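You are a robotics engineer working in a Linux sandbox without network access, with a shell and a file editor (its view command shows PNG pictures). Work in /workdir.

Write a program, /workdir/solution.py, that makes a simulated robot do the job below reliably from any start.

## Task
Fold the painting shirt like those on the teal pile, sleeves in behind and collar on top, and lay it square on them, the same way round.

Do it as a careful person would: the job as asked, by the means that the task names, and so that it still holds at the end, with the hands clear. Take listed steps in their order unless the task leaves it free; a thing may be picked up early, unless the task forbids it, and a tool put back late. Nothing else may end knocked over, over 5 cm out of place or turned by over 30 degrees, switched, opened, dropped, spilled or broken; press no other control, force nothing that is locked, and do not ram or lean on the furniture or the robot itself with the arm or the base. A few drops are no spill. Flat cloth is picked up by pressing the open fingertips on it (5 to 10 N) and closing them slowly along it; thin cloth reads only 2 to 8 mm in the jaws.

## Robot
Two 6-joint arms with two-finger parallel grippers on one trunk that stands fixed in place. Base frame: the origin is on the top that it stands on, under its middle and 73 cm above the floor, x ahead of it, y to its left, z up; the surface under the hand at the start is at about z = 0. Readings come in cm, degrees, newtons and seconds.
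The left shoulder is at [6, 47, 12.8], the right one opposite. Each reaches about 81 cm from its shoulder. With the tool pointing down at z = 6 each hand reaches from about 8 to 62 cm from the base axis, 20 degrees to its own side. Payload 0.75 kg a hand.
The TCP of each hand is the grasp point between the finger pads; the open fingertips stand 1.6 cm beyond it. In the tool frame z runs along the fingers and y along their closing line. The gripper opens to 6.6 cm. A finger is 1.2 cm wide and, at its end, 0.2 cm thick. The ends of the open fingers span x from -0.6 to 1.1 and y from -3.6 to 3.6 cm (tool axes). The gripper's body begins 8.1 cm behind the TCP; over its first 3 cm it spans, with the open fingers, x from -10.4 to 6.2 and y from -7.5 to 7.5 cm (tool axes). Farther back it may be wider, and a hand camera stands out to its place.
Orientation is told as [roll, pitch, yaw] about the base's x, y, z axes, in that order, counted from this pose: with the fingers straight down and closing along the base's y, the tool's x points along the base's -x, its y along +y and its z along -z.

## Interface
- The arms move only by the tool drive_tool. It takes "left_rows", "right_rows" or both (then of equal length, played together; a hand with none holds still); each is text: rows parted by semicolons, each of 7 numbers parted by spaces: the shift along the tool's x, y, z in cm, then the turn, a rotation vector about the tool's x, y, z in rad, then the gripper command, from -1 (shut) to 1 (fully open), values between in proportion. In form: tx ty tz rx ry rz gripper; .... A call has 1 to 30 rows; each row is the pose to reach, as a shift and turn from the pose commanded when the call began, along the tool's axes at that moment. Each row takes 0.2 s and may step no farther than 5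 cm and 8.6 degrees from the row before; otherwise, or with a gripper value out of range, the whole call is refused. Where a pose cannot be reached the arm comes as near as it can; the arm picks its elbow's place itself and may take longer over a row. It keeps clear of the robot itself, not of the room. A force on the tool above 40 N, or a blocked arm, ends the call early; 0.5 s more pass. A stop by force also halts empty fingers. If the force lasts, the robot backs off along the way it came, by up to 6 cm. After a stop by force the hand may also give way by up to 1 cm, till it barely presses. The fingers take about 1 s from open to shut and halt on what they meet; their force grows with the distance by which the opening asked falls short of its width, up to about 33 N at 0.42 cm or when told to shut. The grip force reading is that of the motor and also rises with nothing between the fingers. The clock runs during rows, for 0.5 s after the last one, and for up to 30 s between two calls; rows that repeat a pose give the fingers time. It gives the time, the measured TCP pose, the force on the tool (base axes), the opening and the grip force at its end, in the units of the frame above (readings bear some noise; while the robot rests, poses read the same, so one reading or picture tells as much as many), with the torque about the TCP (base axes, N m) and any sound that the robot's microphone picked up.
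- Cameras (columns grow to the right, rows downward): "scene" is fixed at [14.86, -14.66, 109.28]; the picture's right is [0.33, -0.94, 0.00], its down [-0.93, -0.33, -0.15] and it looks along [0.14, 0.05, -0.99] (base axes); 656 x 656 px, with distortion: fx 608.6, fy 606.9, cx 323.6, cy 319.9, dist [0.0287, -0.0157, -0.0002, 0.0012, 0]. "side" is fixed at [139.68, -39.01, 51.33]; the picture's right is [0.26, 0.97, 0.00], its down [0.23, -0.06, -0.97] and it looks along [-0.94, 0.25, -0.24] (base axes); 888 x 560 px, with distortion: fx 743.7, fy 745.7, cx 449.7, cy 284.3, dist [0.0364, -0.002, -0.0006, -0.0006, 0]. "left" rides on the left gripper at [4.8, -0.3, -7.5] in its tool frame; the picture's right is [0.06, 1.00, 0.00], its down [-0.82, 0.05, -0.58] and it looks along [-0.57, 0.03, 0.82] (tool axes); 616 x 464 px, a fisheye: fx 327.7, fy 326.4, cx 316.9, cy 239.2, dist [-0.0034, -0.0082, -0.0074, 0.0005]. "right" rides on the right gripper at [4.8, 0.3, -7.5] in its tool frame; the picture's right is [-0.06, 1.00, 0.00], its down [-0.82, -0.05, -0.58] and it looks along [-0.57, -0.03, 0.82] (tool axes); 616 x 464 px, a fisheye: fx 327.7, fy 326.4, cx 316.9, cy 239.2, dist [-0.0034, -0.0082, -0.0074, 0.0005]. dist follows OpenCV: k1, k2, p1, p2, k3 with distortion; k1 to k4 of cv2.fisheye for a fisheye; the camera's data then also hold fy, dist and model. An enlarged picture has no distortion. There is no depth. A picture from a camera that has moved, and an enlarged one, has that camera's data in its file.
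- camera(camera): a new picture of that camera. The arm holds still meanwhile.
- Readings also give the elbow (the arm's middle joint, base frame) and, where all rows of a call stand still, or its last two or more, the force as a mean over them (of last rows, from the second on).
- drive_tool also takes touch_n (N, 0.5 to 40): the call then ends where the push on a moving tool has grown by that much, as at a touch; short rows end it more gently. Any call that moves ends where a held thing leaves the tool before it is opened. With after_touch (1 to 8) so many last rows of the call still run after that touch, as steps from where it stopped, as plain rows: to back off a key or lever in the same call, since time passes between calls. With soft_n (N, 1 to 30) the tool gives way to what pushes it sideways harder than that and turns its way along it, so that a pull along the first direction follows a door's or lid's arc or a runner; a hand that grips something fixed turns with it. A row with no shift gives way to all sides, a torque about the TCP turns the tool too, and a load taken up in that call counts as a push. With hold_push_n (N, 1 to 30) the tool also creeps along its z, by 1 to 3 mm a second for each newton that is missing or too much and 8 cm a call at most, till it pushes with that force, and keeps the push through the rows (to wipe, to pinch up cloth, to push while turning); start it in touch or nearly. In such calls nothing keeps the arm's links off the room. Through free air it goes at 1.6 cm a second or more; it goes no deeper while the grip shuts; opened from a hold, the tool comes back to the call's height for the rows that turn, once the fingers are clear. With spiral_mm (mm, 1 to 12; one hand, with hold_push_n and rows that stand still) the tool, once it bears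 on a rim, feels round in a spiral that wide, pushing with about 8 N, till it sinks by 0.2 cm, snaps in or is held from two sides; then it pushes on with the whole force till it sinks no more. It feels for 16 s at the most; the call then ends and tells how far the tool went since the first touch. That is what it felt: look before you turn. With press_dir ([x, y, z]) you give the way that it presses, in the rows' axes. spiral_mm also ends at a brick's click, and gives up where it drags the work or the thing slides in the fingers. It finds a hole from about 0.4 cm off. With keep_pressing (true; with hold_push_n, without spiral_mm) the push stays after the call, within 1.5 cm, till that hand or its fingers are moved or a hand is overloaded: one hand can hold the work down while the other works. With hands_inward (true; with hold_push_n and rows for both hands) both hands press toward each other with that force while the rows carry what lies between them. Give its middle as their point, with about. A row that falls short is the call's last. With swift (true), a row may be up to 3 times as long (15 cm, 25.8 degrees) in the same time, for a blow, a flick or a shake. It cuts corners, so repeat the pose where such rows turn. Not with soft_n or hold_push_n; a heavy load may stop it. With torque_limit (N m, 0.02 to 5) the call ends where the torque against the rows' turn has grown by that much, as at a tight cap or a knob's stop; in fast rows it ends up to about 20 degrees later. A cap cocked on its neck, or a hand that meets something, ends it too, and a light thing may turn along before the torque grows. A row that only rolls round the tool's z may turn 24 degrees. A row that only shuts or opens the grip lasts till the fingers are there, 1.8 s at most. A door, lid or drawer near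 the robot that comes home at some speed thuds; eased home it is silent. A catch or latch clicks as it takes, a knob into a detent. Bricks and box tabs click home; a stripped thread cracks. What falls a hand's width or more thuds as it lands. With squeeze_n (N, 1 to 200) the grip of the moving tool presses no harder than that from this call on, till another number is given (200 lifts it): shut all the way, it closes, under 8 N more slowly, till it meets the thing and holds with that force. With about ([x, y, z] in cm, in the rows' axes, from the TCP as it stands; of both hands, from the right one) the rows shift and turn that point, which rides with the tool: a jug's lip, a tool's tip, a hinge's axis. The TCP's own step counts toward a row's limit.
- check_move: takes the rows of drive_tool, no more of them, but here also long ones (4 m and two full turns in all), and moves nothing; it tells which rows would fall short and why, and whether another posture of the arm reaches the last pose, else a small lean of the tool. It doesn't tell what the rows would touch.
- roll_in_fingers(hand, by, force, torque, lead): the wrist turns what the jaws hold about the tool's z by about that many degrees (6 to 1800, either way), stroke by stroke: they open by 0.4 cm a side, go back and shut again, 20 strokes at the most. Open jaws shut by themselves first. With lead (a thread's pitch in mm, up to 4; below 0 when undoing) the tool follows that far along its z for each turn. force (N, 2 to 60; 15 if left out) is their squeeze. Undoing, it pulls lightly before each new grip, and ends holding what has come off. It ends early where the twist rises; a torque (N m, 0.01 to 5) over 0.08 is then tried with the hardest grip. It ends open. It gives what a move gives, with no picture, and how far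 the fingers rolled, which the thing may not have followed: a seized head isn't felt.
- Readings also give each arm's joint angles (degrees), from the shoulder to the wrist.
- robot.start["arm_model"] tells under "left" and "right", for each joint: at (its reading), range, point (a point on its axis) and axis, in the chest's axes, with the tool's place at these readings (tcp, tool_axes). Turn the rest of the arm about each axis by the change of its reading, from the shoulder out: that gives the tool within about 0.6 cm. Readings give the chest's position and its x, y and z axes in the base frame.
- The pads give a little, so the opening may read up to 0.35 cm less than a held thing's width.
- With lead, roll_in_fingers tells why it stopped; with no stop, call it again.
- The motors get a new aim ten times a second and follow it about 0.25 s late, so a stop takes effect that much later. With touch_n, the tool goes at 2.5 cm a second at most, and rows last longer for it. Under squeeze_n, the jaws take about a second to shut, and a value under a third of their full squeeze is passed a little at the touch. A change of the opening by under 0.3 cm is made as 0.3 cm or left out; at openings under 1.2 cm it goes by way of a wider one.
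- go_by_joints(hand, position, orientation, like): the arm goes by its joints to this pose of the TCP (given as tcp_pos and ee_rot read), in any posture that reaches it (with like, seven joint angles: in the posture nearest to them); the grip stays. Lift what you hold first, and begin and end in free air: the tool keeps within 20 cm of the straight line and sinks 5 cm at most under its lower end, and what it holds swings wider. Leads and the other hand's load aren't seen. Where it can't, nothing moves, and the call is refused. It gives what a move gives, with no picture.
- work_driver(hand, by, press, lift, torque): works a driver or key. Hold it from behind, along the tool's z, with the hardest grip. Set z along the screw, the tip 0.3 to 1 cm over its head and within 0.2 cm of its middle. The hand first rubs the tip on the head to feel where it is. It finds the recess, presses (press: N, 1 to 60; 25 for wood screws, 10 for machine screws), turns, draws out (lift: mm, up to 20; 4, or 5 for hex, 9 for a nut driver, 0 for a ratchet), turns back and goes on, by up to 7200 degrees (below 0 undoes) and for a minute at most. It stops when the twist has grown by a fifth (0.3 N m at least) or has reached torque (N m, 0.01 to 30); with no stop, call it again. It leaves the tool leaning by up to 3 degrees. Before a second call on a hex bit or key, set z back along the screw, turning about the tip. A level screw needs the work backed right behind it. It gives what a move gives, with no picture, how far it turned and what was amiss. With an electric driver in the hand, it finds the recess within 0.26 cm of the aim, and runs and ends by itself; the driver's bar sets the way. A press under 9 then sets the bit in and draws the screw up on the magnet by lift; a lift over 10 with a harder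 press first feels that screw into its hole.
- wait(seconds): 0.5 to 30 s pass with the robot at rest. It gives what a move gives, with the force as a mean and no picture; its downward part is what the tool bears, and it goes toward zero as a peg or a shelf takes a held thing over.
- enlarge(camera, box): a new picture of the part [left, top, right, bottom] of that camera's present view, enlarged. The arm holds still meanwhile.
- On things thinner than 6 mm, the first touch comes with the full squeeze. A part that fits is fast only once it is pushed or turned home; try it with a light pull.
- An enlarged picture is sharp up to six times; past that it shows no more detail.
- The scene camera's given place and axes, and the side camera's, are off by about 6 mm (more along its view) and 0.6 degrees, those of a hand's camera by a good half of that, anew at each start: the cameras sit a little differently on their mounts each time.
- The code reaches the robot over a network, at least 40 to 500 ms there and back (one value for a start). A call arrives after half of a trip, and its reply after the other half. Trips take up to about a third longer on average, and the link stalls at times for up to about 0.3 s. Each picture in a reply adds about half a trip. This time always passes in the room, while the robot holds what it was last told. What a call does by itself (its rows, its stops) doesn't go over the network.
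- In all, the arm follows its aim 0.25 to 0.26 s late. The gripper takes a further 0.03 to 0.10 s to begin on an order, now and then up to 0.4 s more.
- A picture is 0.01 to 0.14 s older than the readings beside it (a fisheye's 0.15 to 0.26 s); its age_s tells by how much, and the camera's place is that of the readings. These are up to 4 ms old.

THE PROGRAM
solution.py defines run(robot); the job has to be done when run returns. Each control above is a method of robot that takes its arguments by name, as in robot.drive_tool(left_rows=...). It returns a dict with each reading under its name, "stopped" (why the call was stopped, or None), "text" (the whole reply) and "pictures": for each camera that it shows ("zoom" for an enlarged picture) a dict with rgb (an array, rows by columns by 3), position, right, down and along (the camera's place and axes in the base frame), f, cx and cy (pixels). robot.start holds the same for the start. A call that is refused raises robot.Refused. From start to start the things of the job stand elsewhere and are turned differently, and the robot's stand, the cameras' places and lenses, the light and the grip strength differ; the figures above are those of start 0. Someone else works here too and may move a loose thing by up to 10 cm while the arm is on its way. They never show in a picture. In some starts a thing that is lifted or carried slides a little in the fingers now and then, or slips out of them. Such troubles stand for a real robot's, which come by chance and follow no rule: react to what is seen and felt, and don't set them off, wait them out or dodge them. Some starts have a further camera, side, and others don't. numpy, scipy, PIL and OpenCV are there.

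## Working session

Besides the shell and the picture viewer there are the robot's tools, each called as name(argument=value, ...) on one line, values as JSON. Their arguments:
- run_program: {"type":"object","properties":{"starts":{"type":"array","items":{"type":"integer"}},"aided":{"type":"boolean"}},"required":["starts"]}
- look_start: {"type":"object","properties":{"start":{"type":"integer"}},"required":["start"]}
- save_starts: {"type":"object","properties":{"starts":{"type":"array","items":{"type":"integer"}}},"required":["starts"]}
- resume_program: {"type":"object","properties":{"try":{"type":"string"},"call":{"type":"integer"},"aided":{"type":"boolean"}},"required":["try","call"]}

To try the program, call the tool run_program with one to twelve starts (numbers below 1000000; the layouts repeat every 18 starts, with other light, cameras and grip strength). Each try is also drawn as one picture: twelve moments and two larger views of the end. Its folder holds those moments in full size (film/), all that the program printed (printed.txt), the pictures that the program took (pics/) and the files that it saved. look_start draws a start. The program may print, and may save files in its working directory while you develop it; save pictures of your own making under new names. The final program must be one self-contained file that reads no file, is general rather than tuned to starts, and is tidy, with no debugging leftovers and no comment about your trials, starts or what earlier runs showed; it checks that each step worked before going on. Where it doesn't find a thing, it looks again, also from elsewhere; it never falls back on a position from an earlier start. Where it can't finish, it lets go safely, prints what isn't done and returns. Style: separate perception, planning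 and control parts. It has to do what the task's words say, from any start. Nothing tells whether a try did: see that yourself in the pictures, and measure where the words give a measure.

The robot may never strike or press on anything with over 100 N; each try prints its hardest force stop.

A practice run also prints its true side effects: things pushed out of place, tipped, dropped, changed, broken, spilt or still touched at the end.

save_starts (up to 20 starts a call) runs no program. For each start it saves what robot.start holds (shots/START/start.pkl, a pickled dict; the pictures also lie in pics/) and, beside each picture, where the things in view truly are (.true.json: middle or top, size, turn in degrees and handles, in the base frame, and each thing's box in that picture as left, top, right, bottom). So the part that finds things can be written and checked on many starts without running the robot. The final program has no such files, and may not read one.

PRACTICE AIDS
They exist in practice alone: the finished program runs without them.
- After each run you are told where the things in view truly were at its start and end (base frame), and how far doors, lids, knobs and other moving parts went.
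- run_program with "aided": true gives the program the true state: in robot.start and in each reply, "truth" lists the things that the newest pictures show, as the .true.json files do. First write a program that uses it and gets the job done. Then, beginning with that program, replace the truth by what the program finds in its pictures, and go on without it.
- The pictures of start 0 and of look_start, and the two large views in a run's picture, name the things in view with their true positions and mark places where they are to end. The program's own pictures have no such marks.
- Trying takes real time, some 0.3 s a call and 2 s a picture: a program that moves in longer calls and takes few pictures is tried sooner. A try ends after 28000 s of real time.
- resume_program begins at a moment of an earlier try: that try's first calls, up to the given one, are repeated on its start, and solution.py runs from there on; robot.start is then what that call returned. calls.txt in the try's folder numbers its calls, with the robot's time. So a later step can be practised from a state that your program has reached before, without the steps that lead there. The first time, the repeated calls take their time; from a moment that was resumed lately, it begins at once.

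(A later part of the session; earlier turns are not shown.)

```bash
cd /workdir && cat dev/t37.py; cat dev/dbg.py; cat dev/exp.py; cat dev/build.sh
```

```text
import sys; sys.path.insert(0,'/workdir/dev')
from lib import *
R=[]
for run in sys.argv[1:]:
  for d in sorted(glob.glob('/workdir/runs/%s_start*'%run)):
    L=open(d+'/log.txt').read().splitlines(); sc=sorted(glob.glob(d+'/pics/*_scene.png')); err=mounting_error(load(sc[1]))
    for i,l in enumerate(L):
        if not l.startswith('DRAWN'): continue
        j=max(k for k in range(i) if L[k].startswith('STRIP')); st=json.loads(L[j].split()[1]); P=Place(np.array(st[:2]),st[2])
        lk=[x for x in L[:j] if x.startswith('look')][-1]; n0=int(lk.split()[1][1:]); neck0=json.loads(re.search(r'neck(\[\S+\])',lk)[1])
        nx=next((x for x in L[i:] if x.startswith('look') and 'neck' in x),None)
        if nx is None or any(x.startswith('PRINT') for x in L[i:L.index(nx)]): continue
        neck1=json.loads(re.search(r'neck(\[\S+\])',nx)[1])
        nr=int(re.search(r'#(\d+)',[x for x in L[:i] if 'drive #' in x][-1])[1])+1
        v0=TopView.of(adjusted(load(pic_at(d,n0)),err),0.5); v1=TopView.of(adjusted(load(pic_at(d,nr)),err),0.5)
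        m0=v0.cloth&polygon_mask(P.points([(-3,-14),(-3,14),(46,14),(46,-14)])); s0=Spread(P,m0); s1=Spread(P,v1.cloth&grown(m0,2.0))
        mid=lambda s,rows: np.mean([(s.side(1,r)-s.side(-1,r))/2 for r in rows]); wid=lambda s,rows: np.mean([(s.side(1,r)+s.side(-1,r)) for r in rows])
        h=s1.length(); c=mid(s0,range(4,10)); e=mid(s1,h-np.arange(1.5,7))
        disp=(P.local(neck1[:2])-P.local(neck0[:2]))[1]
        sh=[json.loads(x.split()[1]) for x in L[j:i] if x.startswith('  shift')][-2:]
        pin=[(re.search(r'pinched (.)(\[.*?\]) want(\[.*?\])',x)) for x in L[j:i] if x.startswith('  pinched')]; g={m[1]:json.loads(m[2]) for m in pin}
        dr=[x for x in L[i:L.index(nx)] if 'drive #' in x]; land=(['']+[x for x in dr if re.search(r'o0\.\d+ r',x)])[-1]; er=[json.loads(v)[1] for v in re.findall(r'err(\[.*?\])',land)]
        R.append([disp-(e-c),disp,c,e,P.heading,sh[0][1],sh[1][1],g['l'][0]-g['r'][0],wid(s0,range(4,10)),wid(s1,h-np.arange(1.5,7)),P.origin[1]])
        print(d[14:],'err %.1f disp %.1f collar %.1f hem %.1f heading %.1f shift %.2f %.2f dx %.1f widths %.1f %.1f y %.1f'%tuple(R[-1]),er)
R=np.array(R); np.set_printoptions(suppress=True,linewidth=200); print(R.mean(0).round(2)); print(R.std(0).round(2)); print(np.corrcoef(R.T)[:2].round(1))
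# ---- dev only
import time, json, traceback, pickle
_LIMIT=3500; _T0 = time.time(); _S={'n':0,'im':None,'cams':[],'truth':{}}
def LOG(*a):
    with open('log.txt','a') as f: f.write(' '.join(map(str,a))+'\n')
def F(v,n=1): return str(np.round(np.asarray(v,float),n).tolist()).replace(' ','')
def FD(d): return ' '.join('%s %.2f'%kv for kv in d.items())
def PL(p): return 'None' if p is None else F([*p.origin,p.heading])
def after(owner,name,fn,before=None):
    g=globals(); f=g[name] if owner is None else getattr(owner,name)
    def w(*a,**k):
        if before: before(*a,**k)
        r=f(*a,**k); fn(r,*a,**k); return r
    if owner is None: g[name]=w
    else: setattr(owner,name,w)
def _drive(t,self,steps,push=None,**o):
    LOG('    drive #%d t%.1f n%d'%(_S['n'],self.reading['time'],len(next(iter(steps.values())))),o.get('hold_push_n',push or ''),*['%s tip%s err%s F%s o%.2f'%(h[0],F(self.pose(h).tip),F(self.pose(h).position-s[-1][0].position),F(self.reading[h+'_contact_force'],0),self.opening(h)) for h,s in steps.items()],self.reading['stopped'] and (self.reading['stopped']+' '.join(F(self.reading[h+'_joint angles'],0) for h in HANDS)) or '',*[l for l in self.reading['text'].splitlines() if 'out of reach' in l])
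after(Arms,'drive',_drive)
after(Arms,'go_by_joints',lambda r,s,h,p: s.reading['stopped'] and LOG('  GO stopped',h,F(p.tip),s.reading['stopped']))
def _ortho(cam,z):
    px=project(cam,lifted(GRID,z)); im=cv2.remap(np.ascontiguousarray(cam['rgb'][...,::-1]),px[...,0].astype('f4'),px[...,1].astype('f4'),cv2.INTER_LINEAR); im[~in_picture(cam,px)]=0; return im
_of=TopView.of.__func__
def _of2(cls,cam,z):
    im=_ortho(cam,z)
    if cam.get('model')=='fisheye': g=_S['im'].sum(2)==0; _S['im'][g]=im[g]
    else: _S['im']=im; _S['name']='v%03d_%s.png'%(_S['n'],_S.get('step','')); _S['marks']=[]
    _save(); return _of(cls,cam,z)
TopView.of=classmethod(_of2)
def _save():
    im=cv2.resize(_S['im'],None,fx=2,fy=2)
    for P,c in _S['marks']:
        q=((np.atleast_2d(P)-CORNER)/CELL*2+0.5)[:,::-1].round().astype(np.int32)
        cv2.polylines(im,[q],False,c,1) if len(q)>1 else cv2.circle(im,tuple(int(v) for v in q[0]),2,c,-1)
    cv2.imwrite(_S['name'],im[::-1,::-1])
def MARK(P,c=(0,0,255)):
    if _S['im'] is not None: _S['marks'].append((np.asarray(P,float),c)); _save()
def RECT(p,h,c=(0,0,255)): MARK(p.points(h*np.array([[1,1],[1,-1],[-1,-1],[-1,1],[1,1]])),c)
def TP(): return [F([*t['centre'][:2],t['yaw']-90]) for k,t in sorted(_S['truth'].items()) if 'folded' in k]
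def TS():
    t=_S['truth'].get('teal painting shirt'); return '' if not t else 'true mid%s corners%s neck%s top%s open%s'%(F(t['centre']),F(t['own_corners']),F(t['neck']),t['top_z'],t['lies_open'])
after(None,'mounting_error',lambda r,c: LOG('calib 1',F(r,2)))
after(None,'matched',lambda r,c,v,z: LOG('  wrist shift',F(r['position']-c['position']),'turn %.1f'%np.degrees(np.arccos(min(1,np.dot(unit(r['along']),unit(c['along'])))))))
after(Eyes,'stack',lambda r,*a,**k: (LOG('stack',PL(r),'true',TP()),r and RECT(r,PILE_HALF)))
after(Eyes,'shirt',lambda r,*a,**k: LOG('look #%d area %.0f'%(_S['n'],area(r[1])),TS()))
after(None,'find_neckline',lambda r,*a,**k: LOG('neck',PL(r.place),'%.2f'%r.misfit))
def _shift(r,cam,mask,around,z):
    LOG('  shift',F(r,2)); st=np.arange(7,-7,-0.07); near=np.stack(np.meshgrid(st,st,indexing='ij'),-1); px=project(cam,lifted(around+near,z))
    im=cv2.remap(np.ascontiguousarray(cam['rgb'][...,::-1]),px[...,0].astype('f4'),px[...,1].astype('f4'),cv2.INTER_LINEAR); im[~in_picture(cam,px)]//=2
    for d,c in ((0*r,(255,0,0)),(r,(0,0,255))):
        m=(sample(mask,around+near-d)>0.5).astype('u1'); im[cv2.dilate(m,np.ones((2,2),'u1'))>m]=c
    cv2.imwrite('w%03d_%s.png'%(_S['n'],_S.get('step','')),im)
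after(None,'edge_shift',_shift)
after(None,'open_faults',lambda r,v,s,l: LOG('OPEN',FD(r)))
after(None,'fit_shirt',lambda r,*a: (LOG('FIT',PL(r.place),'cuffs',F([r.cuff(1),r.cuff(-1)])),MARK(r.place.points(WHOLE_SHIRT),(0,200,255))))
def _edges(s): return ' '.join(F([s.side(d,a) for a in (5,10,16,22,28,34,40)]) for d in (1,-1))
after(None,'side_fold_faults',lambda r,s,d: LOG('SIDE',FD(r),_edges(s)))
after(None,'strip_faults',lambda r,s: (LOG('STRIP',PL(s.place),FD(r),_edges(s)),MARK(s.place.points([(0,0),(42.9,0)]))))
after(None,'fit_packet',lambda p,v,m: p and (LOG('PACKET',PL(p.place),F(2*p.half),'flower',F(p.place.local(p.flower.origin)),FD(p.faults)),RECT(p.place,p.half,(255,0,255))))
after(Arms,'sweep',lambda *a,**k: None,lambda s,h,p: LOG('  table',h,'?',F(p[0].tip),F(p[0].lean,0)))
after(Stacker,'push',lambda r,s,*a: LOG('askew',FD(s.askew),'room %.1f'%room(s.bench.pile)))
after(Push,'path',lambda r,p,*a: LOG('AIM',p.pusher()[0][0],'w%d l%.0f t%.0f'%(wrapped(p.way-p.slant),p.length,p.turn),PL(p.place())))
after(None,'pile_moved',lambda r,v,p: r and LOG('PILE MOVED?'))
after(None,'find_spread',lambda r,*a: r[0] and LOG('SPREAD',PL(r[0].place),r[1]))
after(None,'shoulder_pinches',lambda r,n,re: LOG('REACHES',re[1],re[-1]))
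after(Folder,'held_place',lambda r,s,g,o,f: LOG('HELD',PL(r),'goal',PL(g),TS()))
_print=print
def print(*a): LOG('PRINT',*a); _print(*a)
after(None,'plan_pushes',lambda r,*a,**k: LOG('pushes',r and ' | '.join('%s w%d s%d l%.0f t%.0f c%.1f ->%s'%(p.pusher()[0][0]+str(int(p.pusher()[1][0]+(p.pusher()[1][1]>5))),wrapped(p.way-p.slant),p.slant,p.length,p.turn,p.contact,PL(p.place())) for p in r)))
after(Arms,'take_hold',lambda g,s,h,p,**k: LOG('  pinched','%s%s want%s lean%s o%.2f'%(h[0],F(g.tip),F(p.spot),F(p.pose.lean,0),s.opening(h))))
after(None,'fit_box',lambda r,m,g: (LOG('box',PL(r.place),F(2*r.half),'out %.1f'%r.sticking_out,TP()),RECT(r.place,r.half)))
after(Arms,'pinch',lambda *a,**k: None,lambda s,p,*a,**k: [MARK([q.spot,q.spot+q.out*q.opening],(255,0,0)) for q in p.values()])
def _step(C,n):
    def b(s,*a,**k): _S['step']=n; LOG('==',n,'#%d t%.0f real %.0f'%(_S['n'],s.arms.reading['time'],time.time()-_T0))
    after(C,n,lambda *a,**k: None,b)
for _c,_ns in ((Bench,'let_go tow'),(Spreader,'run seek_collar reposition lay_out turn_round'),(Folder,'fold_side fold_in_half'),(Stacker,'turn_packet dock_pile lay_on_pile')):
    for _n in _ns.split(): _step(_c,_n)
def _mv(n):
    def b(s,*a,**k): _S['step']=n if _S.get('step')!='fold_side' else 'fold_side'; LOG('--',n,'#%d t%.0f'%(_S['n'],s.reading['time']))
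    after(Arms,n,lambda *a,**k: None,b)
_mv('slide'); _mv('stroke')
after(None,'half_fold_paths',lambda r,s,g,d: LOG('DRAWN %.1f len %.1f'%(max(s.length(),42.3)-d,s.length()),TS()))
after(None,'remedies',lambda r,s: LOG('remedies',r,s.reaches))
after(None,'followed',lambda r,p,v,pile: r and (LOG('ONPILE',F([*pile.local(r.place.origin),wrapped(r.place.heading-pile.heading)]),REL(),TP()),RECT(r.place,r.half,(255,0,255)),RECT(pile,PILE_HALF)))
def REL():
    t=_S['truth'].get('teal painting shirt'); p=_S['truth'].get('folded teal shirtTrue')
    if not t or not p: return ''
    P=Place(np.array(p['centre'][:2]),p['yaw']-90); L=lambda q: F(P.local(np.array(q)[...,:2]))
    return 'REL mid%s hem%s cuffs%s neck%s top%s'%(L(t['centre']),L(t['own_corners'][:2]),L(t['own_corners'][2:]),L(t['neck']),t['top_z'])+' CORN'+L(t['corners'])
def _above(s,name):
    s.arms.park(); h='left' if s.pile.origin[1]>8 else 'right'; s.arms.go(h,viewing_pose(h,s.pile.origin)); s.arms.set_jaws([h],6.6); c=s.eyes.picture(h); s.arms.park(); 'side' in s.eyes.robot.start['pictures'] and s.eyes.picture('side')
    _S['im']=_ortho(c,6.0); _S['name']='v%03d_%s.png'%(_S['n'],name); _S['marks']=[]; _save(); LOG(name,REL())
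def _ret(s):
    if s.home is not None: _S['step']='return_pile'; LOG('== return_pile #%d real %.0f'%(_S['n'],time.time()-_T0))
    if s.on_pile: _above(s.bench,'laid')
after(Stacker,'return_pile',lambda r,s: s.on_pile and LOG('FINAL',REL(),PL(s.bench.pile),'home',PL(s.home)),_ret)
class Spy:
    def __init__(s,r): s._r=r; s.start=r.start; s.Refused=r.Refused
    def __getattr__(s,k):
        f=getattr(s._r,k)
        def g(**kw):
            if time.time()-_T0>_LIMIT: raise KeyboardInterrupt
            try: r=f(**kw)
            except s.Refused as e: LOG('REFUSED',k,kw.get('hand'),F(kw.get('position',0)),e); raise
            _S['n']+=1
            for t in r.get('truth') or []: _S['truth'][t['name']+(str(t['centre'][2]>2) if 'folded' in t['name'] else '')]=t
            return r
        return g
_run=run
def run(robot):
    robot=Spy(robot)
    try: experiment(robot) if 'experiment' in globals() else _run(robot)
    except BaseException as e:
        LOG(traceback.format_exc()); print('EXC',repr(e)[:200])
    LOG('END #%d real %.0f'%(_S['n'],time.time()-_T0))
_FP={0: [14.86, -14.66, 109.28], 1: [-0.96, -0.22, 110.61], 2: [11.9, 16.52, 116.32], 3: [-7.65, 8.43, 136.4], 4: [-2.18, 5.75, 107.18], 5: [-3.74, 10.3, 106.59], 6: [16.48, 12.44, 114.14], 7: [8.49, 17.46, 88.36], 8: [-5.85, 14.39, 105.68], 9: [-8.29, -11.41, 103.61], 10: [-0.38, 0.68, 113.34], 11: [6.02, 8.12, 89.16], 12: [-3.02, 6.51, 105.41], 13: [-4.51, 3.42, 109.61], 14: [-7.17, 11.01, 144.82], 15: [6.53, 20.49, 88.11], 16: [-4.22, 19.62, 105.92], 17: [14.99, -0.91, 113.63], 18: [-6.52, -11.62, 109.51], 19: [5.85, 1.25, 111.35], 20: [-6.79, 11.32, 109.6], 21: [12.23, -2.82, 108.97], 22: [-3.24, 24.18, 90.94], 23: [-9.41, -8.35, 102.65], 24: [-1.09, 4.05, 108.2], 25: [10.16, -11.18, 109.63], 26: [-13.09, 15.18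, 106.98], 27: [-0.36, 12.17, 104.15], 28: [11.0, 1.35, 116.41], 29: [2.25, 9.89, 87.77], 30: [-12.63, 5.23, 141.08], 31: [1.98, 4.24, 103.42], 32: [4.19, 2.8, 107.59], 33: [-10.32, -9.83, 101.18], 34: [6.39, 25.15, 106.98], 35: [-7.84, -8.87, 115.68], 36: [6.52, -0.04, 107.82], 37: [-0.8, -4.09, 104.1]}
def START(robot):
    p=np.array(robot.start['pictures']['scene']['position'])
    k=min(_FP,key=lambda k:np.linalg.norm(p-_FP[k])); return k if np.linalg.norm(p-_FP[k])<0.02 else -1
after(None,'flower_miss',lambda r,v,e: LOG('MISS',F(r),F([c for c,_ in find_flowers(v)],2),TP(),REL()))
after(Eyes,'whole_stack',lambda r,s: _S.get('step')=='return_pile' and fit_packet(*r))
def experiment(robot):
    after(Bench,'check',lambda *a: None,lambda s,f,w: LOG('CHECK',w,FD(f)))
    _run(robot)
#!/bin/bash
# build.sh expfile : solution.py = parts + debug + experiment
cd /workdir; cat dev/s[0-9]_*.py dev/dbg.py $1 > solution.py; python3 -m py_compile solution.py && date
```

```bash
cd /workdir && sed -n 215,520p dev/s2_see.py
```

```text
HALF_SHIRT = np.array([(1.3, 0.0), (1.2, 2.3), (0.75, 4.3), (0.0, 5.3), (0.7, 5.9), (3.3, 13.9), (5.0, 18.0),
                       (10.5, 24.7), (18.9, 18.9), (16.8, 15.9), (42.9, 15.5)])
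WHOLE_SHIRT = np.vstack([HALF_SHIRT[::-1], HALF_SHIRT[1:] * [1, -1]])
CUFF, HEM = HALF_SHIRT[7], HALF_SHIRT[-1]
FOLD_LINE = 9.2
MOST_TUCKED = 9.5
NEAREST_EDGE = 46.5


def outside(place, half, points):
    """How far points lie outside a rectangle with the given half sizes."""
    return np.linalg.norm(np.maximum(np.abs(place.local(points)) - half, 0.0), axis=-1)


def find_flowers(view):
    """Each flower print as (clearness, place), best first; the heading is only known up to quarter turns."""
    x, y = np.meshgrid(*[CELL * np.arange(-22, 23)] * 2, indexing="ij")
    ring = (np.hypot(x, y) > 1.5) & (np.hypot(x, y) < 4.8)
    wave = ring * np.exp(4j * np.arctan2(y, x)) / ring.sum()
    response = cv2.filter2D(view.petals, -1, wave.real) + 1j * cv2.filter2D(view.petals, -1, wave.imag)
    clearness = np.abs(response)
    flowers = []
    for cell in np.argwhere((clearness > 0.12) & (clearness == ndimage.maximum_filter(clearness, 33))):
        peak = (np.linalg.norm(GRID - GRID[tuple(cell)], axis=-1) < 1.5) * np.maximum(
            clearness - 0.8 * clearness[tuple(cell)], 0.0)
        middle = np.tensordot(peak, GRID, 2) / peak.sum()
        flowers.append((clearness[tuple(cell)], Place(middle, np.degrees(np.angle(response[tuple(cell)])) / 4)))
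    return sorted(flowers, key=lambda flower: -flower[0])


def find_stack(view, near=None):
    """The middle and heading of a folded shirt with its flower up, if given within reach of near; or None."""
    inner = np.array([(x, y) for x in np.linspace(-10, 10, 11) for y in np.linspace(-8, 8, 9)])
    best, best_score = None, 0.85
    for clearness, flower in find_flowers(view):
        for quarter in range(4):
            heading = wrapped(flower.heading + 90.0 * quarter)
            place = Place(flower.origin - PILE_FLOWER * direction(heading), heading)
            if near is not None and (place.differs(near)[0] > 16.0 or place.differs(near)[1] > 45.0):
                continue
            seen = sample(view.seen, place.points(inner))
            score = (sample(view.cloth, place.points(inner)) @ seen) / max(seen.sum(), 30.0) + 0.3 * clearness
            if score > best_score:
                best, best_score = place, score
    return best


def whole_flower(view, place):
    return sample(view.seen, place.points([(PILE_FLOWER + x, y) for x in (-3, 3) for y in (-3, 3)])).min() > 0.5


def pile_moved(view, pile):
    """Whether the view shows bare table where the pile was, or a stretch of cloth that is neither pile nor shirt."""
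    footprint = (outside(pile, PILE_HALF - 3.0, GRID) == 0.0) & view.seen
    shirt = view.shirt(pile)
    stray = view.cloth & (outside(pile, PILE_HALF, GRID) > 3.5) & (True if shirt is None else ~grown(shirt, 1.0))
    return area(footprint & ~view.cloth) > 15.0 or area(grown(stray, -0.5)) > 20.0


def resampled(line, distances):
    walked = np.concatenate([[0.0], np.cumsum(np.linalg.norm(np.diff(line, axis=0), axis=1))])
    return np.column_stack([np.interp(distances, walked, line[:, k]) for k in (0, 1)])


@dataclass
class Neckline:
    """The collar on the cloth's outline; the place's heading points from it into the shirt."""
    place: Place
    misfit: float
    edge: np.ndarray

    def shoulder(self, side, along):
        """The point so far along the edge from the collar's middle, and the way out of the cloth there."""
        root = self.place.points(resampled(HALF_SHIRT, [8.0])[0] * [1, side])
        index = np.argmin(np.linalg.norm(self.edge - root, axis=1)) - int(round(side * (along - 8.0) / CELL))
        before, point, after = (self.edge[(index + step) % len(self.edge)] for step in (-7, 0, 7))
        return point, direction(bearing(after - before) - 90.0)

    def reach(self, side):
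        """The farthest that the outline is still where the open shirt's shoulder is, and runs as that does."""
        for along in np.arange(17.0, 8.0, -0.5):
            point, out = self.shoulder(side, along)
            drop = side * wrapped(bearing(resampled(HALF_SHIRT, [along])[0] * [1, side])
                                  - bearing(self.place.local(point)))
            if drop < 14.0 and abs(wrapped(bearing(out) - self.place.heading - 160.0 * side)) < 33.0:
                return along
        return 8.0


def find_neckline(mask, span=9.5):
    edge = outline(mask)
    steps = np.arange(-int(span / CELL), int(span / CELL) + 1)
    pieces = edge[(np.arange(len(edge))[:, None] + steps) % len(edge)] @ [1.0, 1j]
    best = None
    for stretch in (0.92, 1.0, 1.08):
        for depth in (1.0, 1.6):
            half = HALF_SHIRT[:7].copy()
            half[:3, 0] *= depth
            model = (resampled(half * stretch, np.abs(steps) * CELL)
                     * np.column_stack([np.ones(len(steps)), -np.sign(steps)]))
            model = ndimage.gaussian_filter1d(model, 0.3 / CELL, axis=0, mode="nearest") @ [1.0, 1j]
            weight = np.where(np.abs(steps) * CELL < 7.0, 1.0, 0.4)
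            weight /= weight.sum()
            centred, middle = model - model @ weight, pieces @ weight
            turn = (pieces - middle[:, None]) @ (weight * np.conj(centred))
            turn /= np.abs(turn)
            misfit = np.sqrt(np.abs(pieces - middle[:, None] - turn[:, None] * centred) ** 2 @ weight)
            k = int(np.argmin(misfit))
            if best is None or misfit[k] < best.misfit:
                origin = middle[k] - turn[k] * (model @ weight)
                best = Neckline(Place(np.array([origin.real, origin.imag]), np.degrees(np.angle(turn[k]))),
                                misfit[k], edge)
    return best


def clean_shoulder(view, neckline, side):
    """How far from the collar's middle the shoulder runs straight, with no fold lying on it."""
    shade = ndimage.gaussian_filter(view.shade, 0.25 / CELL)
    strip = np.array([(-inward, aside) for inward in np.arange(0.9, 3.3, 0.25) for aside in np.arange(-1.0, 1.1, 0.25)])
    _, first = neckline.shoulder(side, 8.5)
    for along in np.arange(8.0, 17.1, 0.5):
        point, out = neckline.shoulder(side, along + 0.5)
        creased = np.ptp(sample(shade, Place(point, bearing(out)).points(strip))) > 0.45
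        if creased or out @ first < np.cos(np.radians(24.0)):
            return along - 0.5
    return 17.0


def outer_tips(mask, way):
    """The points that stick out of the cloth as (point, way out), first those far from its middle and that way."""
    edge, middle = outline(mask, 0.5), GRID[mask].mean(axis=0)
    reach = np.linalg.norm(edge - middle, axis=1)
    peaks = np.flatnonzero(reach == ndimage.maximum_filter1d(reach, int(5.0 / CELL), mode="wrap"))
    peaks = sorted(peaks, key=lambda k: -reach[k] - (edge[k] - middle) @ way)
    return [(edge[k], unit(edge[k] - middle)) for k in peaks]


def edge_along(mask, start, way, limit=40.0):
    """How far from start the cloth ends in the given direction."""
    steps = np.arange(0.0, limit, 0.1)
    inside = np.flatnonzero(sample(mask, start + np.outer(steps, way)) > 0.4)
    return steps[inside[-1]] if len(inside) else 0.0


def polygon_mask(points):
    cells = np.round(16 * (np.asarray(points) - CORNER) / CELL).astype(np.int32)[:, ::-1]
    return cv2.fillPoly(np.zeros(GRID.shape[:2], np.uint8), [np.ascontiguousarray(cells)], 1, shift=4) > 0


def area(mask):
    return mask.sum() * CELL ** 2


@dataclass
class Spread:
    """A shirt lying lengthwise; the place's origin is between the collar's tips and its heading toward the hem."""
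    place: Place
    mask: np.ndarray

    def side(self, side, ahead):
        """How far out from the middle line the cloth reaches."""
        return edge_along(self.mask, self.place.point(ahead), direction(self.place.heading + 90.0 * side), 30.0)

    def top(self, left):
        return 12.0 - edge_along(self.mask, self.place.point(12.0, left), direction(self.place.heading + 180.0), 18.0)

    def hem(self, left):
        return 25.0 + edge_along(self.mask, self.place.point(25.0, left), direction(self.place.heading), 25.0)

    def length(self):
        return np.median([self.hem(left) for left in range(-6, 7)])

    def cuff(self, side, within=24.0):
        """The sleeve's upper outer corner, in the shirt's own axes and no farther from the collar than within."""
        edge = self.place.local(outline(self.mask))
        return edge[np.argmax(edge @ [-0.2, side] - 100.0 * (edge[:, 0] > within))]

    def tucked(self, side):
        """How much of the sleeve's length doesn't show."""
        return CUFF[1] - side * self.cuff(side)[1]


def fit_shirt(view, mask, headings, folded=(), expected=None):
    """Where the shirt's outline, without the sides that are folded in, fits the mask best.

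    Its middle is sought near that of the mask or, if much of the shirt is hidden, near the expected place.
    """
    distance, visible = CELL * signed_distance(mask), grown(view.seen, -1.0)
    model = resampled(np.vstack([WHOLE_SHIRT, WHOLE_SHIRT[:1]]), np.arange(0.0, 172.0, 1.0))
    for side in folded:
        model = model[side * model[:, 1] < FOLD_LINE - 2.0]
    weight = np.where(np.abs(model[:, 1]) > 16.5, 0.2, np.where(model[:, 0] > 42.0, 0.4, 1.0))
    own_middle = np.array([21.0, -3.6 * sum(folded)])
    middle, leeway = (GRID[mask].mean(axis=0), 5.0) if expected is None else (expected.points(own_middle), 2.0)

    def misfit(guess):
        place = Place(guess[:2], guess[2])
        points = place.points(model)
        return np.append(weight * sample(distance, points) * (0.2 + 0.8 * sample(visible, points)),
                         np.maximum(np.linalg.norm(place.points(own_middle) - middle) - leeway, 0.0) * np.ones(30))

    fits = [optimize.least_squares(misfit, [*Place(middle, heading).points(-own_middle), heading], loss="soft_l1",
                                   f_scale=0.5, x_scale=[1.0, 1.0, 3.0], max_nfev=30,
                                   jac=lambda guess: optimize.approx_fprime(guess, misfit, 0.1))
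            for heading in headings]
    best = min(fits, key=lambda fit: fit.cost).x
    return Spread(Place(best[:2], wrapped(best[2])), mask)


def uncovered(view, spread):
    """The area of the open shirt's body that shows no cloth."""
    ahead, out = np.moveaxis(spread.place.local(GRID), -1, 0)
    hem = max(np.median([spread.hem(left) for left in range(-12, 13, 2)]), HEM[0] - 3.5)
    body = grown(polygon_mask(spread.place.points(WHOLE_SHIRT)), -1.0) & (np.abs(out) < HEM[1]) & (ahead < hem - 1.0)
    return area(body & ~spread.mask & view.seen)


def find_spread(view, mask, neckline, laid):
    """The shirt, if it lies at full length, and whether it shows which end is the collar.

    laid tells that the collar has been set down toward the robot.
    """
    whole, shown = None, neckline.misfit < (0.28 if laid else 0.3)
    if area(mask) > 1000.0:
        whole = fit_shirt(view, mask, (-15.0, 15.0) if laid else np.arange(0.0, 360.0, 60.0))
        if area(mask & polygon_mask(whole.place.points(WHOLE_SHIRT))) < 0.85 * area(mask):
            whole = None
        elif uncovered(view, whole) < 72.0 or (shown and whole.place.differs(neckline.place)[0] < 4.0):
            return whole, True
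    if shown:
        spread = Spread(neckline.place, mask)
    elif laid:
        spread = whole or fit_strip(Spread(Place(np.array([GRID[mask][:, 0].min(), GRID[mask][:, 1].mean()]), 0.0),
                                           mask))
    else:
        return None, False
    return spread if spread.hem(0.0) > 33.0 and spread.top(0.0) < 4.0 else None, shown


def wrinkled(view, spread, first, last):
    """The area of the body, between these distances from the collar, on which light and shade show folds."""
    body = polygon_mask(spread.place.points([(first, -12.0), (first, 12.0), (last, 12.0), (last, -12.0)]))
    ridges = ndimage.gaussian_filter(view.shade, 0.35 / CELL) - ndimage.gaussian_filter(view.shade, 1.2 / CELL)
    return area(body & grown(spread.mask, -2.5) & (np.abs(ridges) > 0.05))


def open_faults(view, spread, leniency):
    """What keeps the shirt from lying open, as shares of what can be put up with; the cuffs may be tucked under."""
    return {"body": uncovered(view, spread) / 12.0,
            "sleeves": max(map(spread.tucked, (1, -1))) / MOST_TUCKED,
            "collar": max(wrinkled(view, spread, 4.0, 14.0) / 22.0 / leniency, spread.top(0.0) / 3.5),
            "wrinkles": wrinkled(view, spread, 14.0, 38.0) / 36.0 / leniency,
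            "beyond": area(spread.mask & ~grown(polygon_mask(spread.place.points(WHOLE_SHIRT)), 1.5)) / 30.0}


def side_fold_faults(spread, side):
    rows = np.arange(5.0, 40.0, 1.0)
    edge = np.array([spread.side(side, row) for row in rows])
    slope, middle = np.polyfit(rows - 22.0, edge, 1)
    return {"off the line": abs(middle - FOLD_LINE) / 2.0, "askew": max(slope / 3.3, -slope / 4.5) * 42.0,
            "uneven": np.abs(edge - middle - slope * (rows - 22.0)).max() / 1.8}


def fit_strip(spread):
    """The shirt with its sides folded in, placed by its long edges and its collar."""
    rows = np.arange(6.0, 38.0, 1.0)
    middles = [(spread.side(1, row) - spread.side(-1, row)) / 2 for row in rows]
    slope, offset = np.polyfit(rows, middles, 1)
    strip = Spread(Place(spread.place.point(0.0, offset), spread.place.heading + np.degrees(np.arctan(slope))),
                   spread.mask)
    tips = np.mean([min(strip.top(side * out) for out in np.arange(3.0, 8.0, 0.25)) for side in (1, -1)])
    return Spread(Place(strip.place.point(tips), strip.place.heading), spread.mask)


def strip_faults(strip):
    sides = np.array([[strip.side(side, row) for row in np.arange(4.0, 40.0, 1.0)] for side in (1, -1)])
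    width = np.median(sides.sum(axis=0))
    return {"width": abs(width + 0.4 - 2 * PILE_HALF[1]) / 2.2,
            "bulge": (sides.max() - width / 2) / 1.8,
            "dent": (width / 2 - sides.min()) / 3.0,
            "length": max(strip.length() - HEM[0],
                          min(HEM[0], NEAREST_EDGE - strip.place.origin[0]) - strip.length()) / 3.0}


@dataclass
class Box:
    """A rectangle that cloth fills, and by how much the outline departs from it."""
    place: Place
    half: np.ndarray
    sticking_out: float
    hollow: float


def fit_box(mask, guess):
    """The box, turned by about guess, that the mask fills; its rear end may be ragged."""
    edge, fits = outline(mask), []
    for heading in guess + np.arange(-20.0, 20.1, 1.0):
        local = Place(np.zeros(2), heading).local(edge)
        low, high = np.percentile(local, [[3, 12], [88, 88]], axis=0)[:, [0, 1], [0, 1]]
        beyond = np.max(np.maximum(low - local, local - high), axis=1)
        fits.append((np.mean(np.minimum(np.abs(beyond), 1.5)), heading, low, high, beyond))
    _, heading, low, high, beyond = min(fits, key=lambda fit: fit[0])
    place = Place(Place(np.zeros(2), heading).points((low + high) / 2), wrapped(heading))
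    return Box(place, (high - low) / 2 + 0.1, beyond.max(), -beyond.min())
```

```bash
cd /workdir && python3 dev/t37.py 066 065 064 2>&1 | tail -60; sed -n 520,646p dev/s2_see.py
```

```text
066_start100 err -1.3 disp -1.2 collar -0.1 hem 0.0 heading 4.7 shift 0.75 -0.50 dx 0.0 widths 18.4 17.9 y 0.4 [-0.2, 0.1]
066_start101 err -1.8 disp -1.1 collar 0.1 hem 0.8 heading 3.8 shift 1.50 0.50 dx -0.5 widths 18.3 16.8 y 1.5 [-0.3, 0.2]
066_start102 err 0.1 disp -0.7 collar -0.1 hem -0.9 heading 1.8 shift 0.50 -0.75 dx 0.2 widths 19.9 18.9 y 2.2 [-0.3, 0.1]
066_start91 err -0.4 disp -0.3 collar -0.1 hem -0.1 heading 2.5 shift -0.00 -0.25 dx 0.9 widths 16.3 19.3 y 1.8 [-0.5, 0.3]
066_start92 err -1.5 disp -0.7 collar -0.1 hem 0.7 heading 0.5 shift -1.00 0.75 dx 0.4 widths 18.6 18.2 y 2.4 [-0.1, 0.2]
066_start93 err -0.7 disp -0.7 collar -0.1 hem -0.1 heading 5.2 shift -0.00 -0.00 dx -1.1 widths 18.3 15.8 y 1.0 [-0.3, 0.3]
066_start94 err 1.1 disp 0.8 collar -0.0 hem -0.4 heading 2.4 shift -0.00 -1.00 dx -0.4 widths 17.9 18.1 y 1.2 []
066_start95 err 1.8 disp 0.8 collar -0.2 hem -1.2 heading 0.2 shift -2.25 0.25 dx 0.1 widths 20.1 18.9 y 2.2 [-0.4, 0.4]
066_start96 err 0.2 disp -0.0 collar -0.1 hem -0.3 heading 1.7 shift -0.50 0.25 dx -0.5 widths 18.3 20.5 y 1.4 [-0.1, 0.3]
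066_start97 err -0.5 disp -0.3 collar -0.1 hem 0.1 heading 2.9 shift 0.25 1.00 dx 0.0 widths 18.7 17.6 y 2.2 [-0.3, 0.2]
066_start98 err -0.7 disp -0.3 collar -0.2 hem 0.2 heading 1.3 shift 0.75 -0.00 dx 0.6 widths 17.4 18.7 y 2.4 [-0.1, 0.2]
066_start99 err 1.3 disp 0.8 collar -0.0 hem -0.5 heading -0.3 shift -0.75 0.25 dx -0.5 widths 18.7 18.1 y 2.3 [-0.2, 0.2]
065_start79 err -0.7 disp -0.4 collar -0.1 hem 0.2 heading 0.4 shift 0.25 1.00 dx -0.1 widths 18.7 17.1 y 3.1 [-0.2, 0.1]
065_start80 err -0.2 disp -0.1 collar -0.1 hem -0.0 heading 2.0 shift 0.75 0.75 dx 0.3 widths 18.4 18.3 y 1.8 [-0.2, 0.2]
065_start81 err 0.3 disp 0.2 collar 0.1 hem 0.0 heading 5.7 shift -0.00 -0.50 dx -0.9 widths 18.7 18.8 y 0.5 [-0.4, 0.4]
065_start82 err 0.1 disp 0.1 collar 0.1 hem 0.1 heading 3.1 shift 0.25 -0.00 dx -0.8 widths 19.3 16.9 y 1.4 [-0.3, 0.2]
065_start82 err -0.8 disp -0.7 collar -0.1 hem 0.1 heading 3.0 shift -0.25 -0.25 dx 0.9 widths 20.0 15.9 y 1.4 [-0.2, 0.1]
065_start83 err -1.3 disp -0.5 collar -0.1 hem 0.8 heading 7.3 shift 0.50 1.00 dx -0.7 widths 18.3 16.4 y 0.1 [-0.2, 0.1]
065_start84 err -0.0 disp 0.1 collar -0.0 hem 0.1 heading 2.2 shift -0.00 -0.00 dx -1.2 widths 18.4 18.1 y 1.7 [-0.2, 0.3]
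065_start86 err 1.0 disp 0.6 collar -0.3 hem -0.7 heading -0.3 shift -0.50 2.00 dx 1.6 widths 17.8 18.1 y 3.6 [-0.0, 0.5]
065_start87 err -0.3 disp -0.5 collar -0.1 hem -0.4 heading 2.4 shift -0.50 -0.00 dx -0.4 widths 18.1 17.3 y 1.6 [-0.3, 0.1]
065_start88 err -0.5 disp -0.2 collar -0.2 hem 0.0 heading 1.3 shift 0.75 0.25 dx -0.1 widths 18.3 19.3 y 2.3 [-0.1, 0.3]
065_start89 err -0.4 disp 0.0 collar -0.0 hem 0.4 heading 5.4 shift -1.00 -0.00 dx -0.7 widths 19.7 18.1 y 1.6 [-0.1, 0.2]
065_start90 err 1.1 disp 0.2 collar -0.2 hem -1.2 heading 1.8 shift -0.25 -0.50 dx -0.4 widths 17.8 18.2 y 1.3 [-0.1, 0.1]
064_start62 err -0.3 disp 0.0 collar -0.3 hem 0.1 heading 3.8 shift 0.75 1.25 dx -1.6 widths 16.6 18.2 y 1.7 [-0.3, 0.2]
064_start63 err -0.4 disp -0.8 collar 0.1 hem -0.3 heading 2.1 shift -1.00 -1.00 dx 1.3 widths 18.5 17.7 y 1.3 [-0.4, 0.2]
064_start64 err 0.3 disp 0.5 collar -0.1 hem -0.0 heading 3.1 shift -0.25 -1.25 dx -0.8 widths 17.9 21.2 y 1.4 [-0.1, 0.3]
064_start65 err -0.7 disp -0.6 collar -0.2 hem -0.1 heading 1.7 shift 0.75 -0.00 dx -0.2 widths 18.3 17.9 y 2.1 [-0.2, 0.2]
064_start66 err -0.1 disp -0.5 collar -0.0 hem -0.4 heading 2.1 shift 0.25 -0.75 dx 1.2 widths 18.0 18.1 y 2.4 [-0.1, 0.2]
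064_start67 err -0.1 disp -0.6 collar 0.0 hem -0.4 heading 2.4 shift 0.75 -1.00 dx 0.1 widths 18.3 17.9 y 2.0 [-0.4, 0.3]
064_start70 err -0.4 disp -0.2 collar -0.0 hem 0.2 heading 4.1 shift -0.00 0.75 dx 0.1 widths 18.8 17.6 y 2.1 [-0.2, 0.1]
064_start73 err 0.9 disp 0.3 collar -0.1 hem -0.7 heading 2.0 shift -0.25 -0.25 dx -0.5 widths 19.4 17.4 y 2.0 [-0.1, 0.1]
064_start74 err -0.8 disp -0.2 collar -0.1 hem 0.4 heading 0.6 shift -0.00 0.75 dx 0.1 widths 19.0 18.0 y 1.5 [-0.3, 0.1]
064_start76 err 0.8 disp 0.1 collar -0.1 hem -0.7 heading 1.8 shift -0.25 -0.25 dx 1.1 widths 18.5 17.4 y 2.0 [-0.2, 0.2]
064_start77 err -0.1 disp 0.3 collar -0.1 hem 0.3 heading 1.4 shift -1.50 -0.50 dx 1.0 widths 17.5 17.4 y 1.8 [-0.2, 0.2]
[-0.15 -0.17 -0.09 -0.11  2.46 -0.04  0.06 -0.04 18.43 18.01  1.76]
[0.81 0.51 0.1  0.48 1.7  0.73 0.72 0.76 0.81 1.07 0.68]
[[ 1.   0.8 -0.1 -0.8 -0.4 -0.5 -0.2  0.   0.1  0.3  0.2]
 [ 0.8  1.  -0.2 -0.4 -0.3 -0.5  0.1 -0.1  0.   0.3  0.2]]

@dataclass
class Packet:
    """The folded shirt; the place's origin is its middle and its heading points to the fold."""
    place: Place
    half: np.ndarray
    flower: Place
    faults: dict

    def moved_to(self, flower):
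        """The same packet with its flower there, and turned by less than an eighth."""
        flower = Place(flower.origin, self.flower.heading + wrapped(flower.heading - self.flower.heading, 90.0))
        return Packet(self.place.moved_like(self.flower, flower), self.half, flower, self.faults)

    @property
    def margin(self):
        """How far its flower is from the fold."""
        return self.half[0] - self.place.local(self.flower.origin)[0]


def ridged(view, mask, box):
    """The area on top of a folded shirt, apart from its flower and collar, on which the shading shows ridges."""
    ahead, aside = np.moveaxis(box.place.local(GRID), -1, 0)
    ahead += box.half[0]
    plain = (grown(mask, -1.25) & ~grown(grown(view.petals != 0, 2.0), -1.25) & (ahead > 3.0)
             & (np.hypot(ahead / 8.5, aside / 6.8) > 1.0))
    fine, coarse = (ndimage.gaussian_filter(view.shade * plain, width / CELL)
                    / np.maximum(ndimage.gaussian_filter(1.0 * plain, width / CELL), 1e-3) for width in (0.3, 1.5))
    return area(plain & (np.abs(fine - coarse) > 0.08))


def flower_on(view, mask):
    """The clearest flower on the cloth as (clearness, place), or None."""
    return next((found for found in find_flowers(view) if sample(mask, [found[1].origin])[0] > 0.5), None)


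def fit_packet(view, mask):
    """The folded shirt with its faults, as shares of what can be put up with; None if its flower isn't on top."""
    found = flower_on(view, mask)
    if found is None:
        return None
    clearness, flower = found
    quarters = np.round((bearing(flower.origin - GRID[mask].mean(axis=0)) - flower.heading) / 90)
    box = fit_box(mask, flower.heading + 90.0 * quarters)
    ahead, aside = box.place.local(outline(mask)).T
    tips = np.mean([ahead[side * aside > 2.0].min(initial=0.0) for side in (1, -1)])
    half = np.array([(box.half[0] - tips) / 2, box.half[1]])
    place = Place(box.place.point(box.half[0] - half[0]), box.place.heading)
    return Packet(place, half, flower, {
        "length": abs(half[0] + 0.35 - PILE_HALF[0]) / 1.2, "width": abs(half[1] - PILE_HALF[1]) / 1.2,
        "sticking out": box.sticking_out / 1.5, "hollow": box.hollow / 3.5,
        "fold": abs(half[0] - place.local(flower.origin)[0] - FLOWER_MARGIN) / 2.2,
        "off the middle": abs(place.local(flower.origin)[1]) / 2.0,
        "ridges": ridged(view, mask, box) / 32.0, "creased flower": 0.28 / clearness})


def footprint(mask, eye, top):
    """The ground that an upright thing covers, from a mask that is true to scale at its top but takes in its sides."""
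    return mask & (sample(mask, eye[:2] + (GRID - eye[:2]) * (1.0 - (top - 0.5) / eye[2])) > 0.5)


def stack_place(mask, heading):
    """Where the pile is under the shirt; collar tips and rounded edges put the box around both a little off it."""
    box = fit_box(mask, heading).place
    return Place(box.point(0.55, -0.5), box.heading)


def followed(packet, view, pile):
    """The packet where its flower now is: that one trails the pile's own, if it doesn't hide it."""
    flowers = [flower for _, flower in find_flowers(view) if outside(pile, PILE_HALF, flower.origin) < 25.0]
    return packet.moved_to(min(flowers, key=lambda flower: pile.local(flower.origin)[0])) if flowers else None


def flower_miss(view, expected):
    """The way from the flower that lies near the expected point to this point; none if there is no such flower."""
    misses = (expected - flower.origin for _, flower in find_flowers(view))
    return next((miss for miss in misses if np.linalg.norm(miss) < 3.5), np.zeros(2))


def stack_faults(view, mask, packet):
    """What is amiss with the pile and the packet on it, seen as one."""
    stack = fit_packet(view, mask)
    if stack is None:
        return {"no flower on top": np.inf}
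    return {"short of the fold": (stack.margin - packet.margin) / 2.2,
            **{name: stack.faults[name] / 1.4
               for name in ("length", "width", "sticking out", "ridges", "creased flower")}}


@dataclass
class Sprawl:
    """What can be told of a shirt that has yet to be opened out; spread, neckline and packet may be None."""
    mask: np.ndarray
    spread: Spread
    neckline: Neckline
    reaches: dict
    face_up: bool
    faults: dict
    packet: Packet = None
    sure: bool = True

    @property
    def lengthwise(self):
        """Whether it lies at full length before the robot, collar first."""
        place = self.spread and self.spread.place
        return (place is not None and abs(place.heading) < 25.0
                and place.origin[0] < 18.0 and abs(place.origin[1]) < 14.0)


def survey(view, mask, laid, collar, leniency):
    """What the view tells; collar is None or where that has just been set down."""
    neckline, flower = find_neckline(mask), flower_on(view, mask)
    if collar is not None and (neckline.misfit > 0.3 or neckline.place.differs(collar)[0] > 6.0):
        neckline = Neckline(collar, 0.0, neckline.edge)
    (spread, sure), face_up = find_spread(view, mask, neckline, laid), flower is not None and flower[0] > 0.22
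    if spread is not None:
        if neckline.misfit > 0.28 or neckline.place.differs(spread.place)[0] > 6.0:
            neckline = Neckline(spread.place, 0.0, neckline.edge)
        return Sprawl(mask, spread, neckline, {side: neckline.reach(side) for side in (1, -1)}, face_up,
                      open_faults(view, spread, leniency), sure=sure)
    packet = fit_packet(view, mask) if face_up and area(mask) < 500.0 else None
    if packet is not None and packet.faults["hollow"] < 1.3 and packet.faults["width"] < 2.0:
        neckline = Neckline(Place(packet.place.point(-packet.half[0]), packet.place.heading), 0.0, neckline.edge)
        return Sprawl(mask, None, neckline, {1: 8.5, -1: 8.5}, face_up, {}, packet)
    if neckline.misfit > 0.3:
        return Sprawl(mask, None, None, {}, face_up, {})
    return Sprawl(mask, None, neckline, {side: clean_shoulder(view, neckline, side) for side in (1, -1)}, face_up, {})
```

```bash
cd /workdir && cat dev/lib.py; cat dev/judge.py; head -c 900 dev/ends_067.py; ls runs/067_start105/pics | tr '\n' ' '
```

```text
import time,glob,sys,json,pickle
sys.path.insert(0,'/workdir/dev')
from geo import load; from mont import mont
exec(''.join(open(f).read() for f in sorted(glob.glob('/workdir/dev/s[0-9]_*.py'))))
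def picture(cam,z,box=(0,56,-32,36),k=2):
    px=project(cam,lifted(GRID,z)).astype('f4'); im=cv2.remap(np.ascontiguousarray(cam['rgb'][...,::-1]),px[...,0],px[...,1],cv2.INTER_LINEAR); return im
class Draw:
    def __init__(s,im,box=(0,56,-32,36),k=1.5):
        s.b=box; s.k=k/CELL; i0,i1,j0,j1=[int((v-CORNER[n//2])/CELL) for n,v in enumerate(box)]
        s.im=cv2.resize(im[i0:i1,j0:j1][::-1,::-1],None,fx=k,fy=k)
    def p(s,q): return (int((s.b[3]-q[1]-CELL/2)*s.k),int((s.b[1]-q[0]-CELL/2)*s.k))
    def dot(s,q,c=(0,0,255),r=2): cv2.circle(s.im,s.p(q),r,c,-1)
    def line(s,P,c=(0,0,255),closed=False): cv2.polylines(s.im,[np.array([s.p(q) for q in P])],closed,c,1)
def pic_at(d,n,name='scene'):
    calls=[l.split() for l in open(d+'/calls.txt')]
    k=sum(1 for c in calls if c[-1]=='camera' and int(c[0])<=n)
    pics=[p for p in sorted(glob.glob(d+'/pics/*.png')) if not p.split('/')[-1].startswith('000')]
    return [q for q in pics[:k] if name in q][-1]
import sys; sys.path.insert(0,'/workdir/dev')
from lib import *
run=sys.argv[1]; exec(open('/workdir/dev/ends_%s.py'%run).read()); tiles=[]
for s,(mid,co,neck,top,low,top0,low0) in E.items():
    d='/workdir/runs/%s_start%d'%(run,s); P=Place(np.array(top[:2]),top[2]-90.0)
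    sc=sorted(glob.glob(d+'/pics/*_scene.png')); err=mounting_error(load(sc[1])); cam=adjusted(load(sc[-1]),err)
    last=sorted(glob.glob(d+'/pics/*.png'))[-1]
    k=11; st=np.arange(15,-15,-1/k); G=P.points(np.stack(np.meshgrid(st,st,indexing='ij'),-1))
    px=project(cam,lifted(G,6.0)).astype('f4'); im=cv2.remap(np.ascontiguousarray(cam['rgb'][...,::-1]),px[...,0],px[...,1],cv2.INTER_CUBIC)
    q=lambda p:(int((15-p[1])*k),int((15-p[0])*k))
    cv2.rectangle(im,q(PILE_HALF),q(-PILE_HALF),(0,0,255),1)
    for p in co+[neck[:2]]: cv2.circle(im,q(P.local(p)),2,(0,255,255),-1)
    cv2.putText(im,str(s),(3,14),0,0.5,(255,255,255),1); tiles.append(im)
    f=lambda p:P.local(np.array(p)[...,:2]).round(1).tolist()
    print(s,'mid',f(mid),'neck',f(neck),neck[2],'hem',f(co[:2]),'cuffs',f(co[2:]),'pile off %.1f %.1f turn %d %d'%(np.hypot(*np.subtract(top,top0)[:2]),np.hypot(*np.subtract(low,low0)[:2]),top[2]-top0[2],low[2]-low0[2]),last.split('/')[-1])
tiles+=[np.zeros_like(tiles[0])]*(-len(tiles)%4)
cv2.imwrite('/workdir/dev/m1.png',np.vstack([np.hstack(tiles[i:i+4]) for i in range(0,len(tiles),4)]))
# start: (mid, corners(hem,hem,cuff,cuff), neck, top pile (x,y,turn), lowest (x,y,turn), top at start, lowest at start)
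E={103:([31.8,39.2,5.4],[[23.0,33.2],[22.5,46.0],[31.0,42.8],[29.6,41.8]],[20.8,40.0,4.3],[31.4,39.7,84],[30.2,39.9,82],[30.4,40.1,82],[29.4,40.5,79]),
104:([36.0,37.7,5.4],[[25.5,35.1],[27.5,44.5],[36.8,35.9],[35.2,29.4]],[26.1,35.2,5.4],[34.8,38.0,101],[33.7,37.0,102],[34.8,39.1,104],[33.8,37.8,101]),
105:([33.1,40.2,5.3],[[22.7,36.7],[26.4,50.0],[30.4,44.3],[31.6,41.2]],[22.2,41.7,4.3],[32.5,40.5,68],[31.2,40.4,68],[34.2,38.3,68],[33.3,37.8,65]),
106:([33.2,39.7,5.6],[[23.2,35.0],[23.3,43.2],[32.6,46.3],[33.8,35.8]],[22.8,38.8,5.0],[32.8,39.5,85],[31.5,39.5,86],[31.2,40.7,94],[30.0,40.1,91]),
107:([35.3,44.6,5.3],[[27.8,40.6],[27.3,47.1],[29.6,48.6],[31.2,38.1]],[23.6,44.1,4.2],[35.2,44.6,93],[33.9,43.8,93],[35.6,45.5,89],[34.6,45.3,86]),
108:([34.0,47.8,5.3],[[27.0,000_left.json 000_left.png 000_right.json 000_right.png 000_scene.json 000_scene.png 000_side.json 000_side.png 003_scene.json 003_scene.png 004_scene.json 004_scene.png 005_scene.json 005_scene.png 008_left.json 008_left.png 020_scene.json 020_scene.png 025_left.json 025_left.png 026_right.json 026_right.png 045_scene.json 045_scene.png 050_left.json 050_left.png 051_right.json 051_right.png 070_scene.json 070_scene.png 071_scene.json 071_scene.png 082_scene.json 082_scene.png 087_left.json 087_left.png 088_right.json 088_right.png 098_scene.json 098_scene.png 106_scene.json 106_scene.png 117_scene.json 117_scene.png 121_right.json 121_right.png 122_left.json 122_left.png 132_scene.json 132_scene.png 140_scene.json 140_scene.png 144_left.json 144_left.png 145_right.json 145_right.png 155_scene.json 155_scene.png 163_scene.json 163_scene.png 166_right.json 166_right.png 180_scene.json 180_scene.png 181_scene.json 181_scene.png 192_scene.json 192_scene.png 203_scene.json 203_scene.png 204_scene.json 204_scene.png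 208_left.json 208_left.png 209_right.json 209_right.png 221_scene.json 221_scene.png 224_scene.json 224_scene.png 231_scene.json 231_scene.png 232_scene.json 232_scene.png 243_scene.json 243_scene.png 254_scene.json 254_scene.png 257_left.json 257_left.png 259_scene.json 259_scene.png 262_left.json 262_left.png 
```

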